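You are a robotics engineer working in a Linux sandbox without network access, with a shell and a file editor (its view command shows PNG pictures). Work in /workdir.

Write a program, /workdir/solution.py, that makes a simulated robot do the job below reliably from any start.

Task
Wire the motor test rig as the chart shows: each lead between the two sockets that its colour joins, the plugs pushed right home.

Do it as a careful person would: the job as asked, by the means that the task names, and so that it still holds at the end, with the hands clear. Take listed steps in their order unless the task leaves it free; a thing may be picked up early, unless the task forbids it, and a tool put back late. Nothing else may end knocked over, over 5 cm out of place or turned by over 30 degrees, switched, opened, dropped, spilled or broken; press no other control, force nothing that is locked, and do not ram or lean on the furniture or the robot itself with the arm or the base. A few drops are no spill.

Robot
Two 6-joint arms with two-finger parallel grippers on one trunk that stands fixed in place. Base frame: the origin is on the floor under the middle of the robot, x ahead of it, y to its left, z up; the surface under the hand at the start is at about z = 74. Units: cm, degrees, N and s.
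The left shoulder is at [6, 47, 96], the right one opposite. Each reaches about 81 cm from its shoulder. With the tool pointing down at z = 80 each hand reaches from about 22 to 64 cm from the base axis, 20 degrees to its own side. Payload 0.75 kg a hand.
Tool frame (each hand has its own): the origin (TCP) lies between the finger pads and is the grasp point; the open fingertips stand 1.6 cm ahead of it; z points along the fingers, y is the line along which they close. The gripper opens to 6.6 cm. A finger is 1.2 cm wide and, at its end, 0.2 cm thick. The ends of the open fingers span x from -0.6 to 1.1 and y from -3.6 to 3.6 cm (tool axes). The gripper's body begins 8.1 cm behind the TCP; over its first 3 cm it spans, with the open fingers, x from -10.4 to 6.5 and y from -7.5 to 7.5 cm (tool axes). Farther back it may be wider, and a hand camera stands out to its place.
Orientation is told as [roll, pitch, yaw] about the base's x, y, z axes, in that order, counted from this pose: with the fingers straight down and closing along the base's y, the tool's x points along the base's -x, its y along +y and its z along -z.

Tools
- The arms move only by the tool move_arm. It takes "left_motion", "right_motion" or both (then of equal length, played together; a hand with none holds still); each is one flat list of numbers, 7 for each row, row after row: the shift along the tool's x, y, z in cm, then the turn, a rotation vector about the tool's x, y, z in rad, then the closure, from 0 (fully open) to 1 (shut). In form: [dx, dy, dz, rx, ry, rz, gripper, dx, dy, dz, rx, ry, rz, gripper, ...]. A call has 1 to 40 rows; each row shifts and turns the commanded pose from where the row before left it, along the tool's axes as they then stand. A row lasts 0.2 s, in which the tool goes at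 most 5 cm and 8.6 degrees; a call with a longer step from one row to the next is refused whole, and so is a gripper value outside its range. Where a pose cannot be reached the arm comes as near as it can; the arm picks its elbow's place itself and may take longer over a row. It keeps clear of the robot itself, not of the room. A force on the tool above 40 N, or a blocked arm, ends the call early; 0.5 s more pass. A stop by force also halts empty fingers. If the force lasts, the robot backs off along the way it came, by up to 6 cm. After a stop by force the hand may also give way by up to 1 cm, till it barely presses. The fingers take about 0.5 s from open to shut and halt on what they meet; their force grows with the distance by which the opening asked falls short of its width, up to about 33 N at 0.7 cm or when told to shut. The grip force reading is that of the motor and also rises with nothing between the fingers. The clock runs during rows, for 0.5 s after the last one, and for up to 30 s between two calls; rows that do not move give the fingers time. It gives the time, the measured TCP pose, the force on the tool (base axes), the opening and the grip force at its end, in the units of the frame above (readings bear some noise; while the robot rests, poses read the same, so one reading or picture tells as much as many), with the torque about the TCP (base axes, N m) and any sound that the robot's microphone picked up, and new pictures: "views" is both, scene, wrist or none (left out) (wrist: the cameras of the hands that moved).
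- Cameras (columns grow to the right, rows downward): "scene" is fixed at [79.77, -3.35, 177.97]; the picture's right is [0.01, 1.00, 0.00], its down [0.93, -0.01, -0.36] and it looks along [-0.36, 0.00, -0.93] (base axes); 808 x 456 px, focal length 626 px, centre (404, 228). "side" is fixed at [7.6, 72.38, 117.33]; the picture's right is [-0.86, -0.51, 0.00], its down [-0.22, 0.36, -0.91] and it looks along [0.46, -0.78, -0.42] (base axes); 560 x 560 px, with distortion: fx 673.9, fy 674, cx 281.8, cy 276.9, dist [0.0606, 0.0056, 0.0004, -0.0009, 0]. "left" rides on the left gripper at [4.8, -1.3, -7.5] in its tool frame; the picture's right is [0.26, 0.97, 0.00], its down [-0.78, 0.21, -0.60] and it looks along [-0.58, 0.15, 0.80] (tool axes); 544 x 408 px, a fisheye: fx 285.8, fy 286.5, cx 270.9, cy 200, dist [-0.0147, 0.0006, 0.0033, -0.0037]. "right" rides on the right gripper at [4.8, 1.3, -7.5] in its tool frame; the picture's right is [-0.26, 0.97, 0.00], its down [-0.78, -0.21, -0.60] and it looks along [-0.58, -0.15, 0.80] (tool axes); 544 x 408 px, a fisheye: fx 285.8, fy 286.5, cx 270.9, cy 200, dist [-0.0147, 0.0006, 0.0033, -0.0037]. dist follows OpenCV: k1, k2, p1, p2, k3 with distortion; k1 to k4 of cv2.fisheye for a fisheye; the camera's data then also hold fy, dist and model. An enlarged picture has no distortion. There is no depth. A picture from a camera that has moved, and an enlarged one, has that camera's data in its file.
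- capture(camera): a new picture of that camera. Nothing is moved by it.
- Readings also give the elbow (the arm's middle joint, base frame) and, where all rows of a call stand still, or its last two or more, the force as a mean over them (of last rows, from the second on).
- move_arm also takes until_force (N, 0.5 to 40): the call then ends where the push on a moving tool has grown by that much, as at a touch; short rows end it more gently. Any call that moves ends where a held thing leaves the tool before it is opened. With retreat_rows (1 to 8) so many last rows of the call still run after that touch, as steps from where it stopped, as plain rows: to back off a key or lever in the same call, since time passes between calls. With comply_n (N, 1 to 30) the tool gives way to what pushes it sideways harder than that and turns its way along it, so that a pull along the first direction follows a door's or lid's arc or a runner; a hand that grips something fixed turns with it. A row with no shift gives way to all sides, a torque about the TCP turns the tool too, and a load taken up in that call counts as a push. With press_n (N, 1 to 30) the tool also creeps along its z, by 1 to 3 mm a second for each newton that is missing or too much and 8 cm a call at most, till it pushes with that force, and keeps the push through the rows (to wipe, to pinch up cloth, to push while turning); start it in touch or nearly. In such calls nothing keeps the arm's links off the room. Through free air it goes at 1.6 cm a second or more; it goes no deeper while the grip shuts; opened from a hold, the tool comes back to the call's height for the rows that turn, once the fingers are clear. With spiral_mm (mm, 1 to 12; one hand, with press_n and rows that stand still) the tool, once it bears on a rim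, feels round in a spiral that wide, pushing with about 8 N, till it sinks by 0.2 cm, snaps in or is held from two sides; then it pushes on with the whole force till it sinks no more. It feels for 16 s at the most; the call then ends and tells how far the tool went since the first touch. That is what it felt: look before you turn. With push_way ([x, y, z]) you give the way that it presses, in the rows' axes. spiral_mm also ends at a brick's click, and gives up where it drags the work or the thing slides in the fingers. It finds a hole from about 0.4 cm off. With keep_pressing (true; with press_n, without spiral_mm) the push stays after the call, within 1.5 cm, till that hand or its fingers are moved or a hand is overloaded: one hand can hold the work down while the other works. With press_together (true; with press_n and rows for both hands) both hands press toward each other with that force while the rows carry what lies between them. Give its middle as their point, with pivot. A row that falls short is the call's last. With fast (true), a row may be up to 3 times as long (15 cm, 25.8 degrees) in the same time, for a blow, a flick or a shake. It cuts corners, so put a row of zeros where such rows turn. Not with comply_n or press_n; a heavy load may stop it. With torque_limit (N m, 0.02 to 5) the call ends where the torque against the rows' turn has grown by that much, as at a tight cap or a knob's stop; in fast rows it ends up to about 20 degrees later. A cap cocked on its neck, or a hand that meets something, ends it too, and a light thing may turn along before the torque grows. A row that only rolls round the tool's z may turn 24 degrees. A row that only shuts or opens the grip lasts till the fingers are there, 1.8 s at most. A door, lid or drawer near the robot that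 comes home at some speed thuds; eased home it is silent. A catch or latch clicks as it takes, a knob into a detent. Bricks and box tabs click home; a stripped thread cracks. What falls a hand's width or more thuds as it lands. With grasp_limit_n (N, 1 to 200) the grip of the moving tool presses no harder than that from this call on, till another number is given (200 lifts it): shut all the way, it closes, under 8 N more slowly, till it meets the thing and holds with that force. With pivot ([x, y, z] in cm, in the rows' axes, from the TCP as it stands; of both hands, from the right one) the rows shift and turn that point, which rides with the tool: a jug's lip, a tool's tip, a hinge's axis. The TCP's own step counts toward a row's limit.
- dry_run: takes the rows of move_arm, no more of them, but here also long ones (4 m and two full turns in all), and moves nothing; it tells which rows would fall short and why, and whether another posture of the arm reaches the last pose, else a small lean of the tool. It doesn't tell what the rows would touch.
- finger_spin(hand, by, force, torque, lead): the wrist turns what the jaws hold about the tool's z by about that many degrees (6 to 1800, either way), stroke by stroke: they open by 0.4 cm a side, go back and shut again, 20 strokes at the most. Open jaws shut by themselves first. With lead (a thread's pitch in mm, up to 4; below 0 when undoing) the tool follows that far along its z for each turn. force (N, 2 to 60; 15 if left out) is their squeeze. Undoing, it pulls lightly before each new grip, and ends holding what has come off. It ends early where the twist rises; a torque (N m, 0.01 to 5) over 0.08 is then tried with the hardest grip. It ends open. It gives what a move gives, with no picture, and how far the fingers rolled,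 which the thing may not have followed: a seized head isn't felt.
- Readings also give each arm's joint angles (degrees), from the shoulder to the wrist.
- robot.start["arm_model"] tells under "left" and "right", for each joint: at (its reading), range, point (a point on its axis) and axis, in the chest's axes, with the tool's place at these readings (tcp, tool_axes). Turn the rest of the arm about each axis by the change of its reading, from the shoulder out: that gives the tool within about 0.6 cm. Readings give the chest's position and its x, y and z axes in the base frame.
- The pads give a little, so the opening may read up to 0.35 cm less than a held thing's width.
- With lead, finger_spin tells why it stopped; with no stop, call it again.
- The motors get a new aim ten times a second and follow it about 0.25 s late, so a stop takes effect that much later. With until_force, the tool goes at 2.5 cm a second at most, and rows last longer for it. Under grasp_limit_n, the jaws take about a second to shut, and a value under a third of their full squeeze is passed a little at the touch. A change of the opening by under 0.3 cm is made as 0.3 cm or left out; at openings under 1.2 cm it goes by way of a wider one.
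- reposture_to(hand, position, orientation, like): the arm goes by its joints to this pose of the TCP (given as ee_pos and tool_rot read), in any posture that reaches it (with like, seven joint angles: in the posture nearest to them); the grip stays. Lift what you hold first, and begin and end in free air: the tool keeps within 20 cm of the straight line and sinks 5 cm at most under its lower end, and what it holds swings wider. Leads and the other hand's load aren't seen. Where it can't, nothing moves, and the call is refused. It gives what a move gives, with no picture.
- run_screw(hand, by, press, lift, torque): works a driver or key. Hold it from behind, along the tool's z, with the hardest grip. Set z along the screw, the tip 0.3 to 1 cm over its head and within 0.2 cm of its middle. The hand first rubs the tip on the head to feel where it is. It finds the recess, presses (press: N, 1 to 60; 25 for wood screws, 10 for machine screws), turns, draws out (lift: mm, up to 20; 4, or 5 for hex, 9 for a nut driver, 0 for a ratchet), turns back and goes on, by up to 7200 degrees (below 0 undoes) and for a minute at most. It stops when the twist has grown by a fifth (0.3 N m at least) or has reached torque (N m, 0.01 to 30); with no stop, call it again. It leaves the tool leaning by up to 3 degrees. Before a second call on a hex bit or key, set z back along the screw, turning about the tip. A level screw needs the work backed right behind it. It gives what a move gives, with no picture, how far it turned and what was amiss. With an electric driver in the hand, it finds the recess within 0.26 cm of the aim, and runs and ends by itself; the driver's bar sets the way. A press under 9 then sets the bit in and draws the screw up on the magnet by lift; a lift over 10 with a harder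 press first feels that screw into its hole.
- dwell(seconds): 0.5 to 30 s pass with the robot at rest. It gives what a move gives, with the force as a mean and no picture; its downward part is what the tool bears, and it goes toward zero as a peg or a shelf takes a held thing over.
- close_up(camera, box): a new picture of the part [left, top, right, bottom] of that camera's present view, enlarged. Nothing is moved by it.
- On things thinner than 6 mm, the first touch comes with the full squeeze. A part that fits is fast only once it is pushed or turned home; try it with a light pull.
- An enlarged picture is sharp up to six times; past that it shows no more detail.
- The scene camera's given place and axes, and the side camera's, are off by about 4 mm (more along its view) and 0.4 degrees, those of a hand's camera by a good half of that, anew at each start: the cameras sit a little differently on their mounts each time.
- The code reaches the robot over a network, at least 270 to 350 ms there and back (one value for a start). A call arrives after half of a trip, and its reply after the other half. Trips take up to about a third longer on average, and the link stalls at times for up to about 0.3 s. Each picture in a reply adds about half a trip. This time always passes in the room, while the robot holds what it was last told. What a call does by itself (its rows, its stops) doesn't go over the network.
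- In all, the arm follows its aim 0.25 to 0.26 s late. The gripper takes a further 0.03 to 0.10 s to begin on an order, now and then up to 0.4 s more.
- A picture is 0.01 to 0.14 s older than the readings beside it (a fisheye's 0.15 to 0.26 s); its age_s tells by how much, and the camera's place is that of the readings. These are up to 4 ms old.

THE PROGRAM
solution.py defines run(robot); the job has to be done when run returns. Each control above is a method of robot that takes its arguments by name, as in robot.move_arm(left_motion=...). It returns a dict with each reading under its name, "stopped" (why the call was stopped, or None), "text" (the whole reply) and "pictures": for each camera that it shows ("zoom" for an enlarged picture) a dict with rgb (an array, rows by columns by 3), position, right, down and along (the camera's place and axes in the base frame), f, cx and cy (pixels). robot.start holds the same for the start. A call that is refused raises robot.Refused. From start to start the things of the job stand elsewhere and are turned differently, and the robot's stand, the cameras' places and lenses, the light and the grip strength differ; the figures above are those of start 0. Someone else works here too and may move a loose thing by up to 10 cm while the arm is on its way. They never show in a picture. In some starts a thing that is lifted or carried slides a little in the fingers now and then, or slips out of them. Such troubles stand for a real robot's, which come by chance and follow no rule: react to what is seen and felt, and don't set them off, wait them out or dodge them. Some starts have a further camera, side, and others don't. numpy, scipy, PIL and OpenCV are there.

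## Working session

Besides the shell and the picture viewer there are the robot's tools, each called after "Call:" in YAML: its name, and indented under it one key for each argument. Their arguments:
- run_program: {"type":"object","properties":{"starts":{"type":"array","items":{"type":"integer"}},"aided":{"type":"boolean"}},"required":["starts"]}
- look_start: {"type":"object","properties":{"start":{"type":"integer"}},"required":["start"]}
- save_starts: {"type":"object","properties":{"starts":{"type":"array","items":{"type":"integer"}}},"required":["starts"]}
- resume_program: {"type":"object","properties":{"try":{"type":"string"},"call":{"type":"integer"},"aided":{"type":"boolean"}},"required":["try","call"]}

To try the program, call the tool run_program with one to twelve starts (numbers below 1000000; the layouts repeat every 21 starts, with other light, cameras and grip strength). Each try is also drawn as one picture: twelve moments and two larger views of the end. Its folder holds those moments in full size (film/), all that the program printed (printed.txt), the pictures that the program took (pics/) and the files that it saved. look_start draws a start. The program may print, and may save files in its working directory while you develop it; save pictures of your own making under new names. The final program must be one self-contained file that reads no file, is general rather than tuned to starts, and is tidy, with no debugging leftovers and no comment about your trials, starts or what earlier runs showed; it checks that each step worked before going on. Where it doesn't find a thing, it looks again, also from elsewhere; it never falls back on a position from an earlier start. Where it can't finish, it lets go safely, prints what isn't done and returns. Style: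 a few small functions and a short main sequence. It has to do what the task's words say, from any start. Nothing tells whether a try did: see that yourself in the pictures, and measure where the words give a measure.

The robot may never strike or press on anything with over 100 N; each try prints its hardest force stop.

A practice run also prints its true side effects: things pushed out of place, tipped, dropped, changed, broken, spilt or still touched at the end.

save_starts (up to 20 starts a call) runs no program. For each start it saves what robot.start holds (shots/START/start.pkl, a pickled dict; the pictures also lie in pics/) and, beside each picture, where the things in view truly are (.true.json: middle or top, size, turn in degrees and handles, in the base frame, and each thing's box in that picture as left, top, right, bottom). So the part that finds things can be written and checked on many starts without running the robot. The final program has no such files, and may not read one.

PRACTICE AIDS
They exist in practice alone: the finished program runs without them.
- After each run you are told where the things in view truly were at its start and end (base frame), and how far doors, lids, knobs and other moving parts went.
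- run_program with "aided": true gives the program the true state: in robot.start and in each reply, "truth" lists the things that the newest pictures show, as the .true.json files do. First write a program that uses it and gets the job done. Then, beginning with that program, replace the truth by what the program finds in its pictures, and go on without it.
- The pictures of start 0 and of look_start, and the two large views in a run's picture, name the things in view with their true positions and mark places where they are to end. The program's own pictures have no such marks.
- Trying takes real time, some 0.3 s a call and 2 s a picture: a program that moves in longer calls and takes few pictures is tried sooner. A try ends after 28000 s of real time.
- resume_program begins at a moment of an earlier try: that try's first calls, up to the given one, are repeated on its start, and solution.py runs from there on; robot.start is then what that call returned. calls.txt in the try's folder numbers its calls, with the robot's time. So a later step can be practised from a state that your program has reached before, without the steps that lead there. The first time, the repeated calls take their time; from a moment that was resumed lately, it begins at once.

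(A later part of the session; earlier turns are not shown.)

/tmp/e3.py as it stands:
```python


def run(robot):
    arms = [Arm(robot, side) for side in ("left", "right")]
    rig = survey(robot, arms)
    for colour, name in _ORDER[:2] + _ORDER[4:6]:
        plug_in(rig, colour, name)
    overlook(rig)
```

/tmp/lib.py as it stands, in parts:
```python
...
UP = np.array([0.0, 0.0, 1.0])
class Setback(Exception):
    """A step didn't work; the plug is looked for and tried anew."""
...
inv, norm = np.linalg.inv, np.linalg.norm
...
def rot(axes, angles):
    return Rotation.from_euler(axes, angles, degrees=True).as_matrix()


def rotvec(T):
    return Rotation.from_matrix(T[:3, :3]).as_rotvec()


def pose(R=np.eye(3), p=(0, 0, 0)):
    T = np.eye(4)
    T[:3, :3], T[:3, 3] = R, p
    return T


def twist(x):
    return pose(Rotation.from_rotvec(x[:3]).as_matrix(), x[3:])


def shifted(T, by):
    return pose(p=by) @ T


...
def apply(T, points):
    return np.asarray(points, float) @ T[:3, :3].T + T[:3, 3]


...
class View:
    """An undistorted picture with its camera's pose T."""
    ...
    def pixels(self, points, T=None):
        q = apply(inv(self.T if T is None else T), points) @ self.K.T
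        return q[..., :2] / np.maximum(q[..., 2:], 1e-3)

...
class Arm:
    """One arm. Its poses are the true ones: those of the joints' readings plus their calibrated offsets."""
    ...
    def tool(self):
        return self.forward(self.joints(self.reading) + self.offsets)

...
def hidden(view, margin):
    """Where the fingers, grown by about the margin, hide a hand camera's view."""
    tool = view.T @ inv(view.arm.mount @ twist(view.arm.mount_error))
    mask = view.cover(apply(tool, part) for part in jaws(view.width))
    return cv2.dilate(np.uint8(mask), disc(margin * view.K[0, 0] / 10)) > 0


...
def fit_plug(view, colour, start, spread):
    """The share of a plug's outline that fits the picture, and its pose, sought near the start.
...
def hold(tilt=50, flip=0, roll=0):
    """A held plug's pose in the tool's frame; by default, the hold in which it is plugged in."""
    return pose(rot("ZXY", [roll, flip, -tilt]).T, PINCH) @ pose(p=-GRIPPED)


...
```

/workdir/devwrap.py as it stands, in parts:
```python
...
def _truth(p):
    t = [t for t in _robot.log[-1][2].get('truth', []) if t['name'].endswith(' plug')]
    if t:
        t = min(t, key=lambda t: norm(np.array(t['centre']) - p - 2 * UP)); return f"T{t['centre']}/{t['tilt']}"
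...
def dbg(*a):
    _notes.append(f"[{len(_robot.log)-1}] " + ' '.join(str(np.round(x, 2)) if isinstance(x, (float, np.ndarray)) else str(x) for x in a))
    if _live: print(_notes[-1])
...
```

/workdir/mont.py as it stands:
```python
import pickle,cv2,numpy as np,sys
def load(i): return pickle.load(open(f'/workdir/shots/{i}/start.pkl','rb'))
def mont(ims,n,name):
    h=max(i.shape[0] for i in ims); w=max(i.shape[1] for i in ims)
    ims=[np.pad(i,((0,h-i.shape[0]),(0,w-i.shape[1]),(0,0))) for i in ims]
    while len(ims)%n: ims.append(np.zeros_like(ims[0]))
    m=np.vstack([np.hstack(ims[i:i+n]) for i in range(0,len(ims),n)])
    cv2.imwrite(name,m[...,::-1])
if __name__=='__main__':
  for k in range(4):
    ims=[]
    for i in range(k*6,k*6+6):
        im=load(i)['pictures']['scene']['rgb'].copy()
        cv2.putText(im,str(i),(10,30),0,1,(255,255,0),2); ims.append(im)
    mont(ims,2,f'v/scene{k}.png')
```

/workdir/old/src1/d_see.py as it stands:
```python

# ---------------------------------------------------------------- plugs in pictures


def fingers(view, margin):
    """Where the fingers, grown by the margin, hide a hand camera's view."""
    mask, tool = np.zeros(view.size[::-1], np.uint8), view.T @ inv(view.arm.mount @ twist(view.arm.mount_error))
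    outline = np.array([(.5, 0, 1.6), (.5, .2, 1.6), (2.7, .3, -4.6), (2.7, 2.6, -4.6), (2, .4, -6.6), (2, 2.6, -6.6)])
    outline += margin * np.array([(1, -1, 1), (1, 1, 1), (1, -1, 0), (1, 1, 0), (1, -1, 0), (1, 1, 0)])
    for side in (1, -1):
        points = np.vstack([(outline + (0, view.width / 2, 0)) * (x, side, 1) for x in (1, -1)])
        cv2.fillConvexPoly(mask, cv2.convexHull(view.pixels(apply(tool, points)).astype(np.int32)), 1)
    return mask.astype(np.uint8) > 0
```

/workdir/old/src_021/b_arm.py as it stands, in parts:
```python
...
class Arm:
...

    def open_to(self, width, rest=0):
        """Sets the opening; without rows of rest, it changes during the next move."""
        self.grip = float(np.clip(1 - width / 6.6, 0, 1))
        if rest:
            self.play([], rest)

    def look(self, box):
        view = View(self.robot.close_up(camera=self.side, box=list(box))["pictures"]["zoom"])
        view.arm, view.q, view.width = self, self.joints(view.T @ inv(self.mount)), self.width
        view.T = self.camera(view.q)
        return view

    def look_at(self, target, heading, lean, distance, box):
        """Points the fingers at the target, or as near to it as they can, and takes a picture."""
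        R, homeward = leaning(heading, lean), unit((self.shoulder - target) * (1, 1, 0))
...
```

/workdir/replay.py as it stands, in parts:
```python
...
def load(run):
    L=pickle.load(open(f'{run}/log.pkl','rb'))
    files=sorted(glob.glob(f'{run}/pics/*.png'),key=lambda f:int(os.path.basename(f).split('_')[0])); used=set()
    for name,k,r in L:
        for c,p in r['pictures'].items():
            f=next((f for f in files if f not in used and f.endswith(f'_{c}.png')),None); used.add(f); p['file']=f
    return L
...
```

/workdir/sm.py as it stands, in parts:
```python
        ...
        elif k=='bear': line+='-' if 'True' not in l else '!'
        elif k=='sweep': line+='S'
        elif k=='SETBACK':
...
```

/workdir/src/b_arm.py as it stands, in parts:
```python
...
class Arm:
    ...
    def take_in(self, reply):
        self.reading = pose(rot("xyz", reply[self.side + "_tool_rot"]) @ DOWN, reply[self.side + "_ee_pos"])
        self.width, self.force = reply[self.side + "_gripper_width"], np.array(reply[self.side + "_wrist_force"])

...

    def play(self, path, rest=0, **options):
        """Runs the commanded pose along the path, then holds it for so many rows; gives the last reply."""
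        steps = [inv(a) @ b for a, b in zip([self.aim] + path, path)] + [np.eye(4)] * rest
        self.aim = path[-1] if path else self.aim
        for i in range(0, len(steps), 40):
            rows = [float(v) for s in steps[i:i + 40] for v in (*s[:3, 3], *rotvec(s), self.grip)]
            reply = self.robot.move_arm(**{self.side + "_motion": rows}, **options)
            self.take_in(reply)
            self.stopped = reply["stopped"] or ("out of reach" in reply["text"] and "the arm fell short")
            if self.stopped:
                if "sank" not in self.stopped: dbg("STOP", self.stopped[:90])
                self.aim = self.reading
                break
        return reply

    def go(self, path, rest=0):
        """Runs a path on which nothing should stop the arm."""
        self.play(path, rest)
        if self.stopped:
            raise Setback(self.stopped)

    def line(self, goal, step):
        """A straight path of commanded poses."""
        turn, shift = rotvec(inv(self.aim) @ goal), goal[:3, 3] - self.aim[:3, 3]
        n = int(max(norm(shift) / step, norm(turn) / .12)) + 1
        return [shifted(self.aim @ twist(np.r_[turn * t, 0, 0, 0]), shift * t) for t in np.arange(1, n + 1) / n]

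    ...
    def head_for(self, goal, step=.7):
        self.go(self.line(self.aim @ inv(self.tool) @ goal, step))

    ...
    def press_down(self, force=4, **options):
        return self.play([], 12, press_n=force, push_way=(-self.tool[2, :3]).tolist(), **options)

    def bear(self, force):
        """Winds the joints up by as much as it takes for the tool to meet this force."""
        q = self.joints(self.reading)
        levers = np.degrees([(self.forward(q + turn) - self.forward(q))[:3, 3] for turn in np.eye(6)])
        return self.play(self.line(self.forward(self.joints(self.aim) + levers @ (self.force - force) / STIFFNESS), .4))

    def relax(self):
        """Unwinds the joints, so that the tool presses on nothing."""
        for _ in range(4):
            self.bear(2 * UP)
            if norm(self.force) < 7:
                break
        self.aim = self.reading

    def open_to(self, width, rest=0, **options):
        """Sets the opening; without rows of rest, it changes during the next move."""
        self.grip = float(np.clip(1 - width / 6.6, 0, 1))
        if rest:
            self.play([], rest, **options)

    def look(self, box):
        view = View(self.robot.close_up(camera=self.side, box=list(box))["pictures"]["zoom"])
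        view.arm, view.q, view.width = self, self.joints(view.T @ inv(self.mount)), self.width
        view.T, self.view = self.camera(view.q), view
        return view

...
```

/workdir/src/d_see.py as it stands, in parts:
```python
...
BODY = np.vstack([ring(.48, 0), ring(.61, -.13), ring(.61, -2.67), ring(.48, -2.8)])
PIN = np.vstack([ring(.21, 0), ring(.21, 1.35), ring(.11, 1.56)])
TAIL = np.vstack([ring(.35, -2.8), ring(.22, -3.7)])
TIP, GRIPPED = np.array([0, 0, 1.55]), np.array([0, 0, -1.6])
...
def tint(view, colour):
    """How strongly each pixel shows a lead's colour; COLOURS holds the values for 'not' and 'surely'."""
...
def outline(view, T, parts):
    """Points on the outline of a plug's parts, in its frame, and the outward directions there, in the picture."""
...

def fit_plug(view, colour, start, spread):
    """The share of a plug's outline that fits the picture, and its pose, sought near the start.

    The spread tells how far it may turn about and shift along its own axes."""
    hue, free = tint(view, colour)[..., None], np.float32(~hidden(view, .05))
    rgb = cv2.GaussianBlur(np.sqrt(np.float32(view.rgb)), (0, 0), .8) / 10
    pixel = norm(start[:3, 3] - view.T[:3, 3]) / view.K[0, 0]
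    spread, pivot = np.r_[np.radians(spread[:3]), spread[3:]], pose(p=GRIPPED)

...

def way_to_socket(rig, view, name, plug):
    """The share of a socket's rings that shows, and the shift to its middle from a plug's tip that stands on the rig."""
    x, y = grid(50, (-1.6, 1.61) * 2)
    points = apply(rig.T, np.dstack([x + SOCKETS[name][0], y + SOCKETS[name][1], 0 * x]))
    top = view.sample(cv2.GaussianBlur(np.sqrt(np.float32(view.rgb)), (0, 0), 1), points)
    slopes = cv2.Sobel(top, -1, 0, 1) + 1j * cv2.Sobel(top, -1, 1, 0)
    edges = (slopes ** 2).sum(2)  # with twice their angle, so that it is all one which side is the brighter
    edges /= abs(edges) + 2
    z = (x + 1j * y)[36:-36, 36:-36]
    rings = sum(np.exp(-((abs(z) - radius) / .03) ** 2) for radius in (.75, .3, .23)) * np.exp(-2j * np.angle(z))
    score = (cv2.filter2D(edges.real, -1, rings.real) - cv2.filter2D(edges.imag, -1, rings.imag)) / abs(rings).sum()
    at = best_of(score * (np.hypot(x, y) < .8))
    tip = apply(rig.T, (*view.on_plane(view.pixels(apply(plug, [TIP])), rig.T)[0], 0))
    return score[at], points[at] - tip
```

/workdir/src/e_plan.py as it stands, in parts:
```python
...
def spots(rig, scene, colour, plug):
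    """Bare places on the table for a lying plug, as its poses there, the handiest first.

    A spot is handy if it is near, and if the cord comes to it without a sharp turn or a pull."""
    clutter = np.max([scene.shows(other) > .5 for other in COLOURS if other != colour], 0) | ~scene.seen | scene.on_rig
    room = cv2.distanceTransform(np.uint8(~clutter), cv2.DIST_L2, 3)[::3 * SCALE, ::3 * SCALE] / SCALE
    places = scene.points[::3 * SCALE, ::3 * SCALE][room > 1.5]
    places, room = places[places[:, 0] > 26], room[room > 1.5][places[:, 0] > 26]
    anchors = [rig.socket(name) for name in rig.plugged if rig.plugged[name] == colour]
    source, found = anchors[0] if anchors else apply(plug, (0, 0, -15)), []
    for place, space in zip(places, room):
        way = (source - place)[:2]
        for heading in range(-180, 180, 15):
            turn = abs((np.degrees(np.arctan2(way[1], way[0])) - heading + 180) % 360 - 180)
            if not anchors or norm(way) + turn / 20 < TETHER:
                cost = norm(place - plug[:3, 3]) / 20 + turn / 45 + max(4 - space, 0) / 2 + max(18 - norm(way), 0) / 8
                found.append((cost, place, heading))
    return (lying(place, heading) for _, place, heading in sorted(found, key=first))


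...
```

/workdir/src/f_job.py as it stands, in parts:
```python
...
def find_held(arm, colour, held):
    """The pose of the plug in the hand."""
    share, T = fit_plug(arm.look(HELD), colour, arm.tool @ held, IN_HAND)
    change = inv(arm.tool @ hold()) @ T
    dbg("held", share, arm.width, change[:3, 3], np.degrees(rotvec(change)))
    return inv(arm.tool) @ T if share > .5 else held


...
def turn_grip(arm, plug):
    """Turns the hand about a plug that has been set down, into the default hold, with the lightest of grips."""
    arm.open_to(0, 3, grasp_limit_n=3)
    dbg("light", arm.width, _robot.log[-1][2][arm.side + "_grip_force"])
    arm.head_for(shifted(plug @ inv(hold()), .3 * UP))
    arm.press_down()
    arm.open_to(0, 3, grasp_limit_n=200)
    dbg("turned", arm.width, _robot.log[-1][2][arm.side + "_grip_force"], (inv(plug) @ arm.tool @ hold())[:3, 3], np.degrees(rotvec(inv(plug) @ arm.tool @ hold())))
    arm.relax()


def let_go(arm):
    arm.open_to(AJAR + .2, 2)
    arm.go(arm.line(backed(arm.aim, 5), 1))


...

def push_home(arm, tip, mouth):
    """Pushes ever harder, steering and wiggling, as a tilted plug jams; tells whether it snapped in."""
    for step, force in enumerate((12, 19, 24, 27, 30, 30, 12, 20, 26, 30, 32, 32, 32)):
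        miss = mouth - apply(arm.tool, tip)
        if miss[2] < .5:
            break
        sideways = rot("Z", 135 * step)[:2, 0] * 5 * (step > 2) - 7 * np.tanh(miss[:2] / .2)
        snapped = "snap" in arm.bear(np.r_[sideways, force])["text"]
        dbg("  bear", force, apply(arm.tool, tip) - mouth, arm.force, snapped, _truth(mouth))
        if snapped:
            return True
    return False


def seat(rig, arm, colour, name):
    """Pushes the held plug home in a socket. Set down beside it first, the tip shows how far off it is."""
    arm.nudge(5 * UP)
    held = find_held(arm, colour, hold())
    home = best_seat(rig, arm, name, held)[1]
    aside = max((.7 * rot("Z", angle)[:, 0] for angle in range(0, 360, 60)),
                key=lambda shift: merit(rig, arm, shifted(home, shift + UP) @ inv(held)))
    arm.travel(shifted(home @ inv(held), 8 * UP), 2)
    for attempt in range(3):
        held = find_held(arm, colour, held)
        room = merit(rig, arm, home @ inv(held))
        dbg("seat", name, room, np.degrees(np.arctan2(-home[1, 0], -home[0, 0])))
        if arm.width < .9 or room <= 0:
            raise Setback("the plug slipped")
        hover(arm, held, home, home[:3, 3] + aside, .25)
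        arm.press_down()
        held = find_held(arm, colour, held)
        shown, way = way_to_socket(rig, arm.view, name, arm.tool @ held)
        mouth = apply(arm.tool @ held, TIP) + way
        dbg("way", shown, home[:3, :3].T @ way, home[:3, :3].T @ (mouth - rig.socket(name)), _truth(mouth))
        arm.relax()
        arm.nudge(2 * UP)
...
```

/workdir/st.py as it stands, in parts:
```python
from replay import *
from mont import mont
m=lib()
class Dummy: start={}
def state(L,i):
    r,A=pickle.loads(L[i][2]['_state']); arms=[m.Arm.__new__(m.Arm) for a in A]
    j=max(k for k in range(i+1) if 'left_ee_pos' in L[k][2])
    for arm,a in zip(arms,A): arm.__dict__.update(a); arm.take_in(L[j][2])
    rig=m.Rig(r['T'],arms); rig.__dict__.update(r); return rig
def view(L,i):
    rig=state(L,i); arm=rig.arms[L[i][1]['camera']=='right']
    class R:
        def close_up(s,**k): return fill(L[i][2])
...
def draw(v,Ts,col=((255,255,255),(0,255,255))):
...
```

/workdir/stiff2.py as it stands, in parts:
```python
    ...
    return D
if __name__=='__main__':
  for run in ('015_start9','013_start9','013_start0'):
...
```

```bash
cd /workdir && cat > mk_held.py <<'E'
from st import *
out=[]
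for run in sys.argv[1:]:
  L=load('runs/'+run); col=None
  for l in open(f'runs/{run}/notes.txt'):
    w=l.split()
    if len(w)<2: continue
    if w[1]=='plugs': col=w[2]
    if w[1]=='held':
        i=int(w[0][1:-1]); rig,arm,v=view(L,i); arm.robot=None; arm.view=None
        p=m.apply(arm.tool,m.PINCH)
        T=[t for t in L[i][2].get('truth',[]) if t['name'].endswith(' plug') and t['name'].split()[0] in m.COLOURS and np.linalg.norm(np.array(t['centre'])-p)<2.5]
        if T and arm.width>.9:
            t=min(T,key=lambda t:np.linalg.norm(np.array(t['centre'])-p))
            out.append(dict(run=run,i=i,col=t['name'].split()[0],t=t,arm={k:x for k,x in arm.__dict__.items()},v={k:x for k,x in v.__dict__.items() if k not in('arm','rgb')},file=L[i][2]['pictures']['zoom']['file']))
pickle.dump(out,open('held.pkl','wb')); print(len(out))
import collections
print(collections.Counter((o['col'],o['t']['tilt']>30) for o in out))
E
python3 mk_held.py 021_start0 021_start3 021_start9 021_start19 024_start0 024_start3 024_start9 024_start19 023_start0
cat > t_h3.py <<'E'
from st import *
import time
from multiprocessing import Pool
D=pickle.load(open('held.pkl','rb'))
def get(o):
    arm=m.Arm.__new__(m.Arm); arm.__dict__.update(o['arm']); v=m.View.__new__(m.View); v.__dict__.update(o['v']); v.arm=arm; v.rgb=cv2.imread(o['file'])[...,::-1].copy(); return arm,v
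def one(o):
    arm,v=get(o); t0=time.process_time()
    share,T=m.fit_plug(v,o['col'],arm.tool@m.hold(),m.IN_HAND)
    tilt=np.degrees(np.arccos(abs(T[2,2]))); d=m.inv(arm.tool@m.hold())@T
    return share,tilt-o['t']['tilt'],np.degrees(m.rotvec(d))[1],time.process_time()-t0,T
if __name__=='__main__':
    cv2.setNumThreads(1)
    S=[o for o in D if o['t']['tilt']>12]
    R=Pool(2).map(one,S); A=np.array([r[:4] for r in R])
    print(len(S),'time',A[:,3].mean(),'|err| pct 50/80/90/max',np.percentile(abs(A[:,1]),[50,80,90,100]),'share pct 0/10/50',np.percentile(A[:,0],[0,10,50]))
    ims=[]
    for o,r in zip(S,R):
        if abs(r[1])>4 or r[0]<.6:
            print(o['run'],o['i'],o['col'],o['t']['tilt'],np.array(r[:3]))
            im=cv2.resize(draw(get(o)[1],[r[4]]),(260,260),interpolation=cv2.INTER_AREA); cv2.putText(im,f"{o['run'][2:3]}{o['run'][8:]}:{o['i']} {r[0]:.2f} e{r[1]:.0f} t{r[2]:.0f}",(3,15),0,.45,(255,0,255),1); ims.append(im)
    if ims: mont(ims[:24],6,'v/m.png')
E
OMP_NUM_THREADS=1 python3 t_h3.py | head -1
```

```text
350
Counter({('yellow', False): 93, ('blue', False): 61, ('red', False): 56, ('yellow', True): 32, ('green', False): 32, ('blue', True): 25, ('black', False): 21, ('red', True): 14, ('green', True): 9, ('black', True): 7})
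124 time 0.17301512802419355 |err| pct 50/80/90/max [ 9.68 20.69 27.61 63.69] share pct 0/10/50 [0.17 0.39 0.65]
```

```bash
cd /workdir && OMP_NUM_THREADS=1 python3 t_h3.py | sed -n '2,200p' | awk 'NR%2==0' | head -50
```

```text
021_start0 125 yellow 93 [ 0.75 -5.14  1.04]
021_start3 149 yellow 79 [ 0.53 10.93 -1.22]
021_start3 206 yellow 17 [  0.51 -13.59  -0.39]
021_start9 178 yellow 94 [ 0.87 -5.42  1.87]
021_start9 626 green 15 [  0.64 -13.19  -1.32]
021_start9 645 green 13 [  0.53 -11.19  -4.19]
021_start9 1135 black 19 [  0.55 -12.65  -0.51]
021_start19 137 yellow 73 [ 0.53 15.91 -2.46]
021_start19 146 yellow 15 [  0.59 -14.8   -4.32]
021_start19 187 yellow 13 [  0.59 -11.05  -3.69]
021_start19 270 yellow 13 [ 0.26 -6.95 -0.44]
021_start19 318 yellow 55 [  0.25 -49.26  -1.43]
021_start19 360 yellow 58 [  0.27 -52.04  -1.36]
021_start19 1010 black 75 [ 0.67 14.32 -0.68]
024_start0 107 yellow 118 [  0.46 -30.07   2.34]
024_start0 114 yellow 29 [  0.41 -26.99   1.87]
024_start0 255 blue 102 [  0.75 -20.4    7.33]
024_start0 315 blue 16 [ 0.57 -8.46  7.16]
024_start3 116 yellow 14 [  0.63 -10.22   4.23]
024_start3 181 yellow 110 [  0.55 -24.39   2.9 ]
024_start3 293 blue 108 [  0.74 -28.62   6.74]
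024_start3 349 blue 15 [ 0.75 -4.17 11.2 ]
024_start9 121 yellow 112 [  0.61 -23.1    3.18]
024_start9 140 yellow 17 [ 0.46 -4.    4.55]
024_start9 293 blue 108 [  0.56 -21.28   1.7 ]
024_start19 49 yellow 104 [  0.88 -24.88   6.43]
024_start19 126 yellow 20 [  0.57 -14.62   5.12]
024_start19 134 yellow 19 [  0.43 -13.49  -1.25]
024_start19 183 yellow 107 [  0.6  -20.55   1.8 ]
024_start19 190 yellow 14 [ 0.54 -9.37  5.81]
024_start19 342 blue 113 [  0.44 -25.85   1.35]
024_start19 348 blue 22 [  0.55 -16.72   4.42]
024_start19 369 blue 57 [  0.25 -50.98  -0.58]
024_start19 390 blue 68 [  0.17 -63.29   0.42]
023_start0 162 yellow 13 [  0.72 -10.34  -4.78]
023_start0 475 blue 25 [  0.41 -22.39  -2.79]
023_start0 509 blue 22 [  0.38 -17.4   -3.1 ]
023_start0 530 blue 40 [  0.39 -36.65  -2.64]
```

```bash
cd /workdir && python3 - <<'E'
p='src/d_see.py'; s=open(p).read()
a=s.index('def fit_plug('); b=s.index('def way_to_socket(')
s=s[:a]+'''def fit_plug(view, colour, starts, spread):
    """The share of a plug's outline that fits the picture, and its pose, sought from each of the starts.

    The spread tells how far it may turn about and shift along its own axes."""
    hue, free = tint(view, colour)[..., None], np.float32(~hidden(view, .05))
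    rgb = cv2.GaussianBlur(np.sqrt(np.float32(view.rgb)), (0, 0), .8) / 10
    pixel = norm(starts[0][:3, 3] - view.T[:3, 3]) / view.K[0, 0]
    spread, pivot = np.r_[np.radians(spread[:3]), spread[3:]], pose(p=GRIPPED)

    def fit(start, stages):
        def placed(x):
            return start @ pivot @ twist(x) @ inv(pivot)

        def misses(x):
            return ((view.pixels(apply(placed(x), points)) - edge) * normals).sum(1)[found] * pixel

        x = 0 * spread
        for image, reach in stages:
            points, normals = outline(view, placed(x), [BODY] if image is hue else [BODY, PIN, TAIL])
            steps = np.arange(-int(reach / pixel) - 3, int(reach / pixel) + 4)
            across = np.float32(view.pixels(apply(placed(x), points))[:, None] + steps[:, None] * normals[:, None])
            values, clear = (np.atleast_3d(cv2.remap(a, across, None, cv2.INTER_LINEAR)) for a in (image, free))
            drops = (values[:, :-4] + values[:, 1:-3] - values[:, 3:-1] - values[:, 4:]) * (clear[:, :-4] * clear[:, 4:] > .99)
            drops = drops[..., 0] if image is hue else norm(drops, axis=2)
            in_view = clear[:, len(steps) // 2 - 3, 0] * clear[:, len(steps) // 2 + 3, 0] > .99
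            found, edge = in_view & (drops.max(1) > .15), across[np.arange(len(points)), drops.argmax(1) + 2]
            x = least_squares(lambda x: np.r_[np.tanh(misses(x) / (reach / 3 + pixel)) / 2, x / spread], x,
                              x_scale=spread, ftol=1e-4).x
        return np.exp(-(misses(x) / max(.035, 2 * pixel)) ** 2).sum() / (in_view.sum() + 5), placed(x)

    fine = (rgb, .15), (rgb, .08), (rgb, .04)
    fits = sorted((fit(start, [(hue, .4), (hue, .25), *fine]) for start in starts), key=first)[-3:]
    for _ in range(3):
        fits = [max(option, fit(option[1], fine), key=first) for option in fits]
    return max(fits, key=first)


'''+s[b:]
open(p,'w').write(s)
p='t_h3.py'; s=open(p).read()
s=s.replace("arm.tool@m.hold(),m.IN_HAND)","[arm.tool@m.hold(t)@m.pose(p=(0,0,z)) for t in TT for z in (-.6,0,.6)],SP)").replace("abs(T[2,2])","-T[2,2]")
s=s.replace("def get(o)","TT=eval(os.environ.get('TT','(20,35,50,65,80,95)')); SP=np.array(eval(os.environ.get('SP','(2,10,1.5,.4,.1,.6)')))\ndef get(o)")
open(p,'w').write(s)
E
export OMP_NUM_THREADS=1; for sp in "(2,5,1.5,.25,.1,.6)" "(2,20,1.5,.5,.1,.6)" "(2,10,1.5,.4,.1,.6)"; do SP=$sp python3 t_h3.py > /tmp/o; head -1 /tmp/o; done; tail -n +2 /tmp/o
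```

```text
124 time 0.8601366938629034 |err| pct 50/80/90/max [ 2.51  7.01 17.14 51.51] share pct 0/10/50 [0.29 0.58 0.75]
124 time 0.8682913683790324 |err| pct 50/80/90/max [ 2.44  4.66 12.76 41.32] share pct 0/10/50 [0.3  0.61 0.76]
124 time 0.8974831603064515 |err| pct 50/80/90/max [ 2.22  5.17 15.42 38.71] share pct 0/10/50 [0.31 0.63 0.77]
021_start0 125 yellow 93 [ 0.69 -6.53 -4.62]
021_start3 448 green 91 [  0.73 -16.76 -17.  ]
021_start3 533 blue 89 [ 0.76 -7.81 -8.8 ]
021_start3 893 red 91 [ 0.8  -4.15 -3.99]
021_start9 315 yellow 90 [  0.77 -10.1  -11.77]
021_start9 889 blue 90 [ 0.77 -5.87 -7.46]
021_start9 1302 red 90 [ 0.77 -5.37 -6.61]
021_start19 304 yellow 56 [  0.31 -38.71  17.8 ]
021_start19 318 yellow 55 [  0.31 -17.22 -35.27]
021_start19 339 yellow 57 [  0.35 -19.48 -34.05]
021_start19 360 yellow 58 [  0.33 -18.42 -35.76]
021_start19 576 green 92 [  0.79 -12.6  -11.15]
021_start19 986 black 92 [  0.76 -11.02 -10.01]
021_start19 1437 red 89 [  0.8  -15.64 -16.53]
024_start0 41 yellow 91 [ 0.8  -5.15 -3.41]
024_start0 107 yellow 118 [ 0.68 -4.89 23.35]
024_start0 109 yellow 29 [  0.64 -17.85  10.97]
024_start0 313 blue 106 [ 0.72 -5.49  9.19]
024_start3 114 yellow 106 [ 0.64 14.91 28.5 ]
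024_start9 239 blue 92 [ 0.67 -4.82 -2.27]
024_start19 126 yellow 20 [ 0.72 -4.08 15.66]
024_start19 131 yellow 17 [ 0.55 -6.41 15.5 ]
024_start19 134 yellow 19 [ 0.59 -4.43 18.48]
024_start19 190 yellow 14 [ 0.62  4.78 20.03]
024_start19 348 blue 22 [ 0.64 -5.2  16.57]
024_start19 364 blue 56 [  0.52 -17.73  43.38]
024_start19 369 blue 57 [  0.44 -30.71  31.18]
024_start19 385 blue 68 [  0.42 -26.61 -35.99]
024_start19 390 blue 68 [  0.33 -22.59  50.11]
023_start0 43 yellow 91 [  0.82 -13.03 -11.43]
023_start0 518 blue 42 [  0.44 -29.36 -16.99]
023_start0 530 blue 40 [  0.44 -36.14  -9.39]
```

View /workdir/v/m.png

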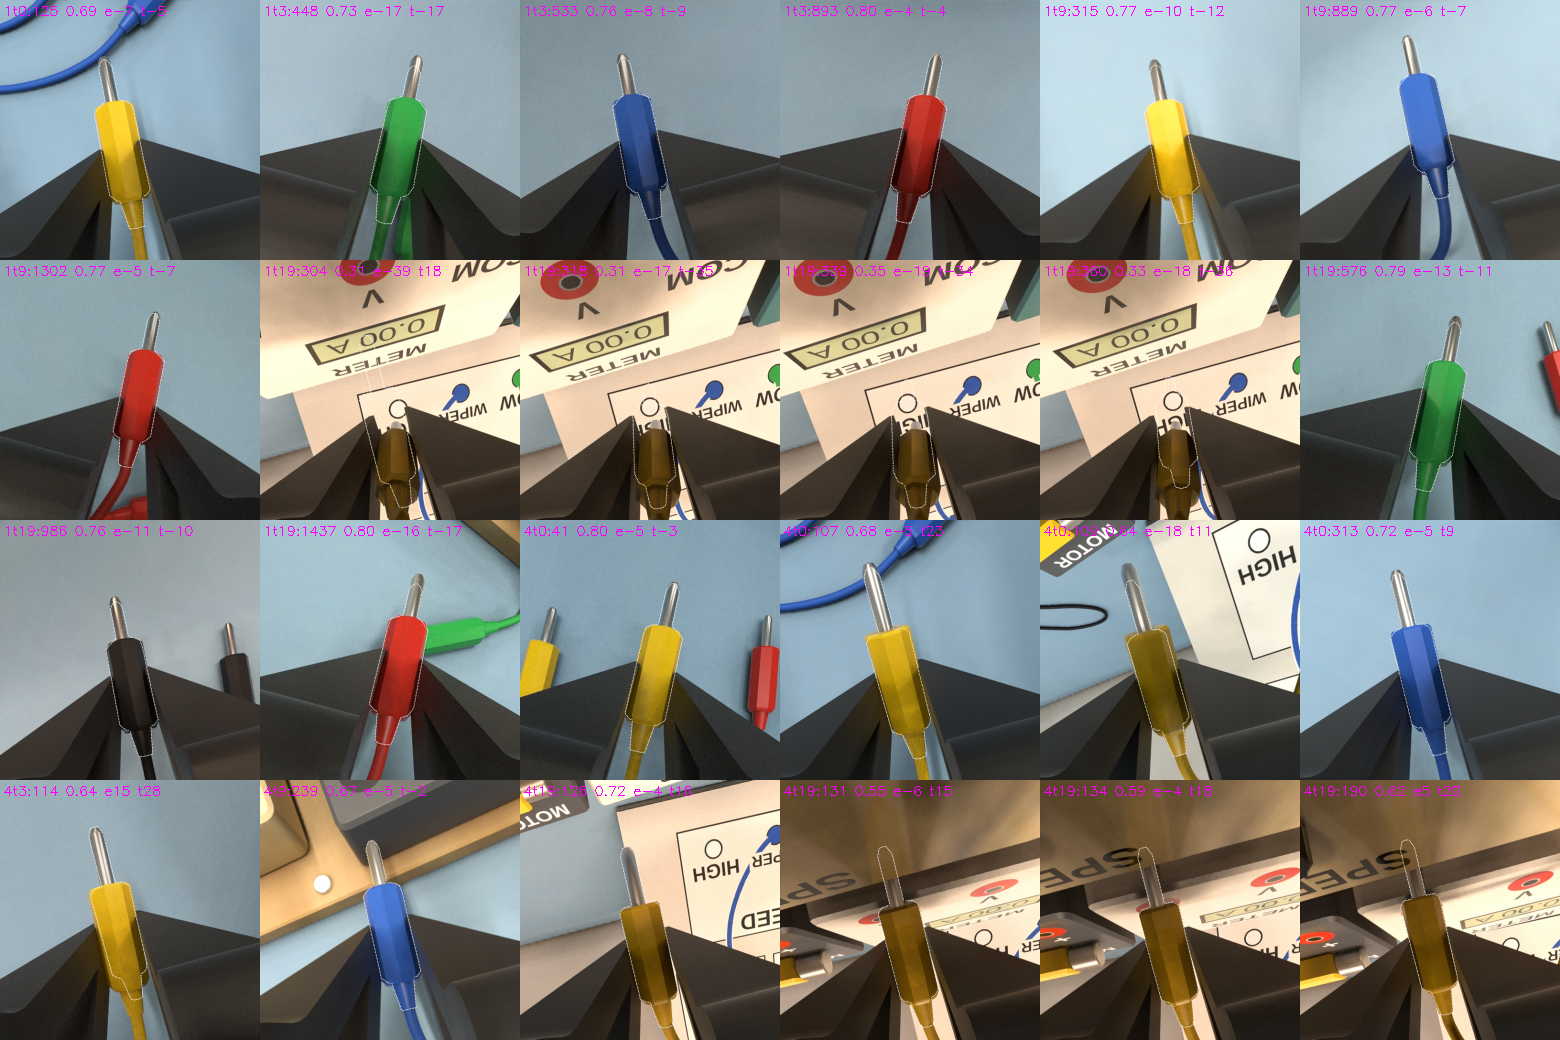

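```bash
cd /workdir && cp old/src_021/d_see.py src/d_see.py && python3 - <<'E'
p='src/b_arm.py'; s=open(p).read()
a=s.index('    def play('); b=s.index('    def go(')
s=s[:a]+'''    def send(self, rows, **options):
        reply = self.robot.move_arm(**{self.side + "_motion": np.ravel(rows).tolist()}, **options)
        self.take_in(reply)
        self.stopped = reply["stopped"] or ("out of reach" in reply["text"] and "the arm fell short")
        return reply

    def play(self, path, rest=0, **options):
        """Runs the commanded pose along the path, then holds it for so many rows; gives the last reply."""
        steps = [inv(a) @ b for a, b in zip([self.aim] + path, path)] + [np.eye(4)] * rest
        self.aim = path[-1] if path else self.aim
        for i in range(0, len(steps), 40):
            reply = self.send([(*s[:3, 3], *rotvec(s), self.grip) for s in steps[i:i + 40]], **options)
            if self.stopped:
                if "sank" not in self.stopped: dbg("STOP", self.stopped[:90])
                self.aim = self.reading
                break
        return reply

'''+s[b:]
a=s.index('    def open_to('); b=s.index('    def look(')
s=s[:a]+'''    def open_to(self, width, rest=0):
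        """Sets the opening; without rows of rest, it changes during the next move."""
        self.grip = float(np.clip(1 - width / 6.6, 0, 1))
        if rest:
            self.play([], rest)

    def squeeze(self, force=200):
        self.play([], 3, grasp_limit_n=force)

    def regrip(self):
        """Lets go for a moment, too short for a springy cord to pull the plug away, and grips with full force."""
        self.send([(0, 0, 0, 0, 0, 0, grip) for grip in (1 - 1.5 / 6.6, 1, 1, 1)], grasp_limit_n=200)

'''+s[b:]
open(p,'w').write(s)
p='src/f_job.py'; s=open(p).read()
a=s.index('    arm.open_to(0, 3, grasp_limit_n=3)'); b=s.index('def let_go(')
s=s[:a]+'''    arm.squeeze(3)
    arm.head_for(shifted(plug @ inv(hold()), .3 * UP))
    arm.press_down()
    dbg("turned", arm.width, (inv(plug) @ arm.tool @ hold())[:3, 3], np.degrees(rotvec(inv(plug) @ arm.tool @ hold())), _truth(plug[:3, 3] - 2 * UP))
    arm.regrip()
    dbg("regrip", arm.width, _truth(plug[:3, 3] - 2 * UP))
    arm.relax()


'''+s[b:]
a=s.index('def push_home('); b=s.index('def seat(')
s=s[:a]+'''def push_home(arm, tip, mouth):
    """Pushes a plug ever harder into its socket; tells whether it snapped in.

    A tilted plug jams. Wiggled in a light grip, it rights itself."""
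    for attempt in range(4):
        if attempt:
            arm.bear(8 * UP)
            arm.squeeze(5)
            for angle in (0, 180, 90, 270, 45, 225):
                arm.bear(rot("Z", angle + 45 * attempt) @ (8, 0, 8))
                dbg("  wig", apply(arm.tool, tip) - mouth, arm.force, _truth(mouth))
            arm.bear(8 * UP)
            arm.squeeze()
        for step, force in enumerate((14, 21, 26, 29, 31, 31)):
            if (mouth - apply(arm.tool, tip))[2] < .4:
                return False
            snapped = "snap" in arm.bear(rot("Z", 135 * step) @ (5 * (step > 2), 0, force))["text"]
            dbg("  bear", force, apply(arm.tool, tip) - mouth, arm.force, snapped, _truth(mouth))
            if snapped:
                return True
    return False


'''+s[b:]
s=s.replace('''    return inv(arm.tool) @ T if share > .5 else held''','''    if share < .55 or arm.width < .9:
        raise Setback("the plug slipped")
    return inv(arm.tool) @ T''').replace("if arm.width < .9 or room <= 0:\n            raise Setback(\"the plug slipped\")","if room <= 0:\n            raise Setback(\"the plug sits askew\")")
open(p,'w').write(s)
p='src/e_plan.py'; s=open(p).read()
s=s.replace("max(18 - norm(way), 0) / 8\n","abs(20 - norm(way)) / 6\n")
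open(p,'w').write(s)
p='sm.py'; s=open(p).read()
s=s.replace("        elif k=='sweep'","        elif k=='wig': line+='' if line[-1]=='W' else 'W'\n        elif k=='sweep'")
open(p,'w').write(s)
E
grep -n "abs(20" src/e_plan.py; sh build.sh /tmp/e3.py
```

```text
66:                cost = norm(place - plug[:3, 3]) / 20 + turn / 45 + max(4 - space, 0) / 2 + abs(20 - norm(way)) / 6
```

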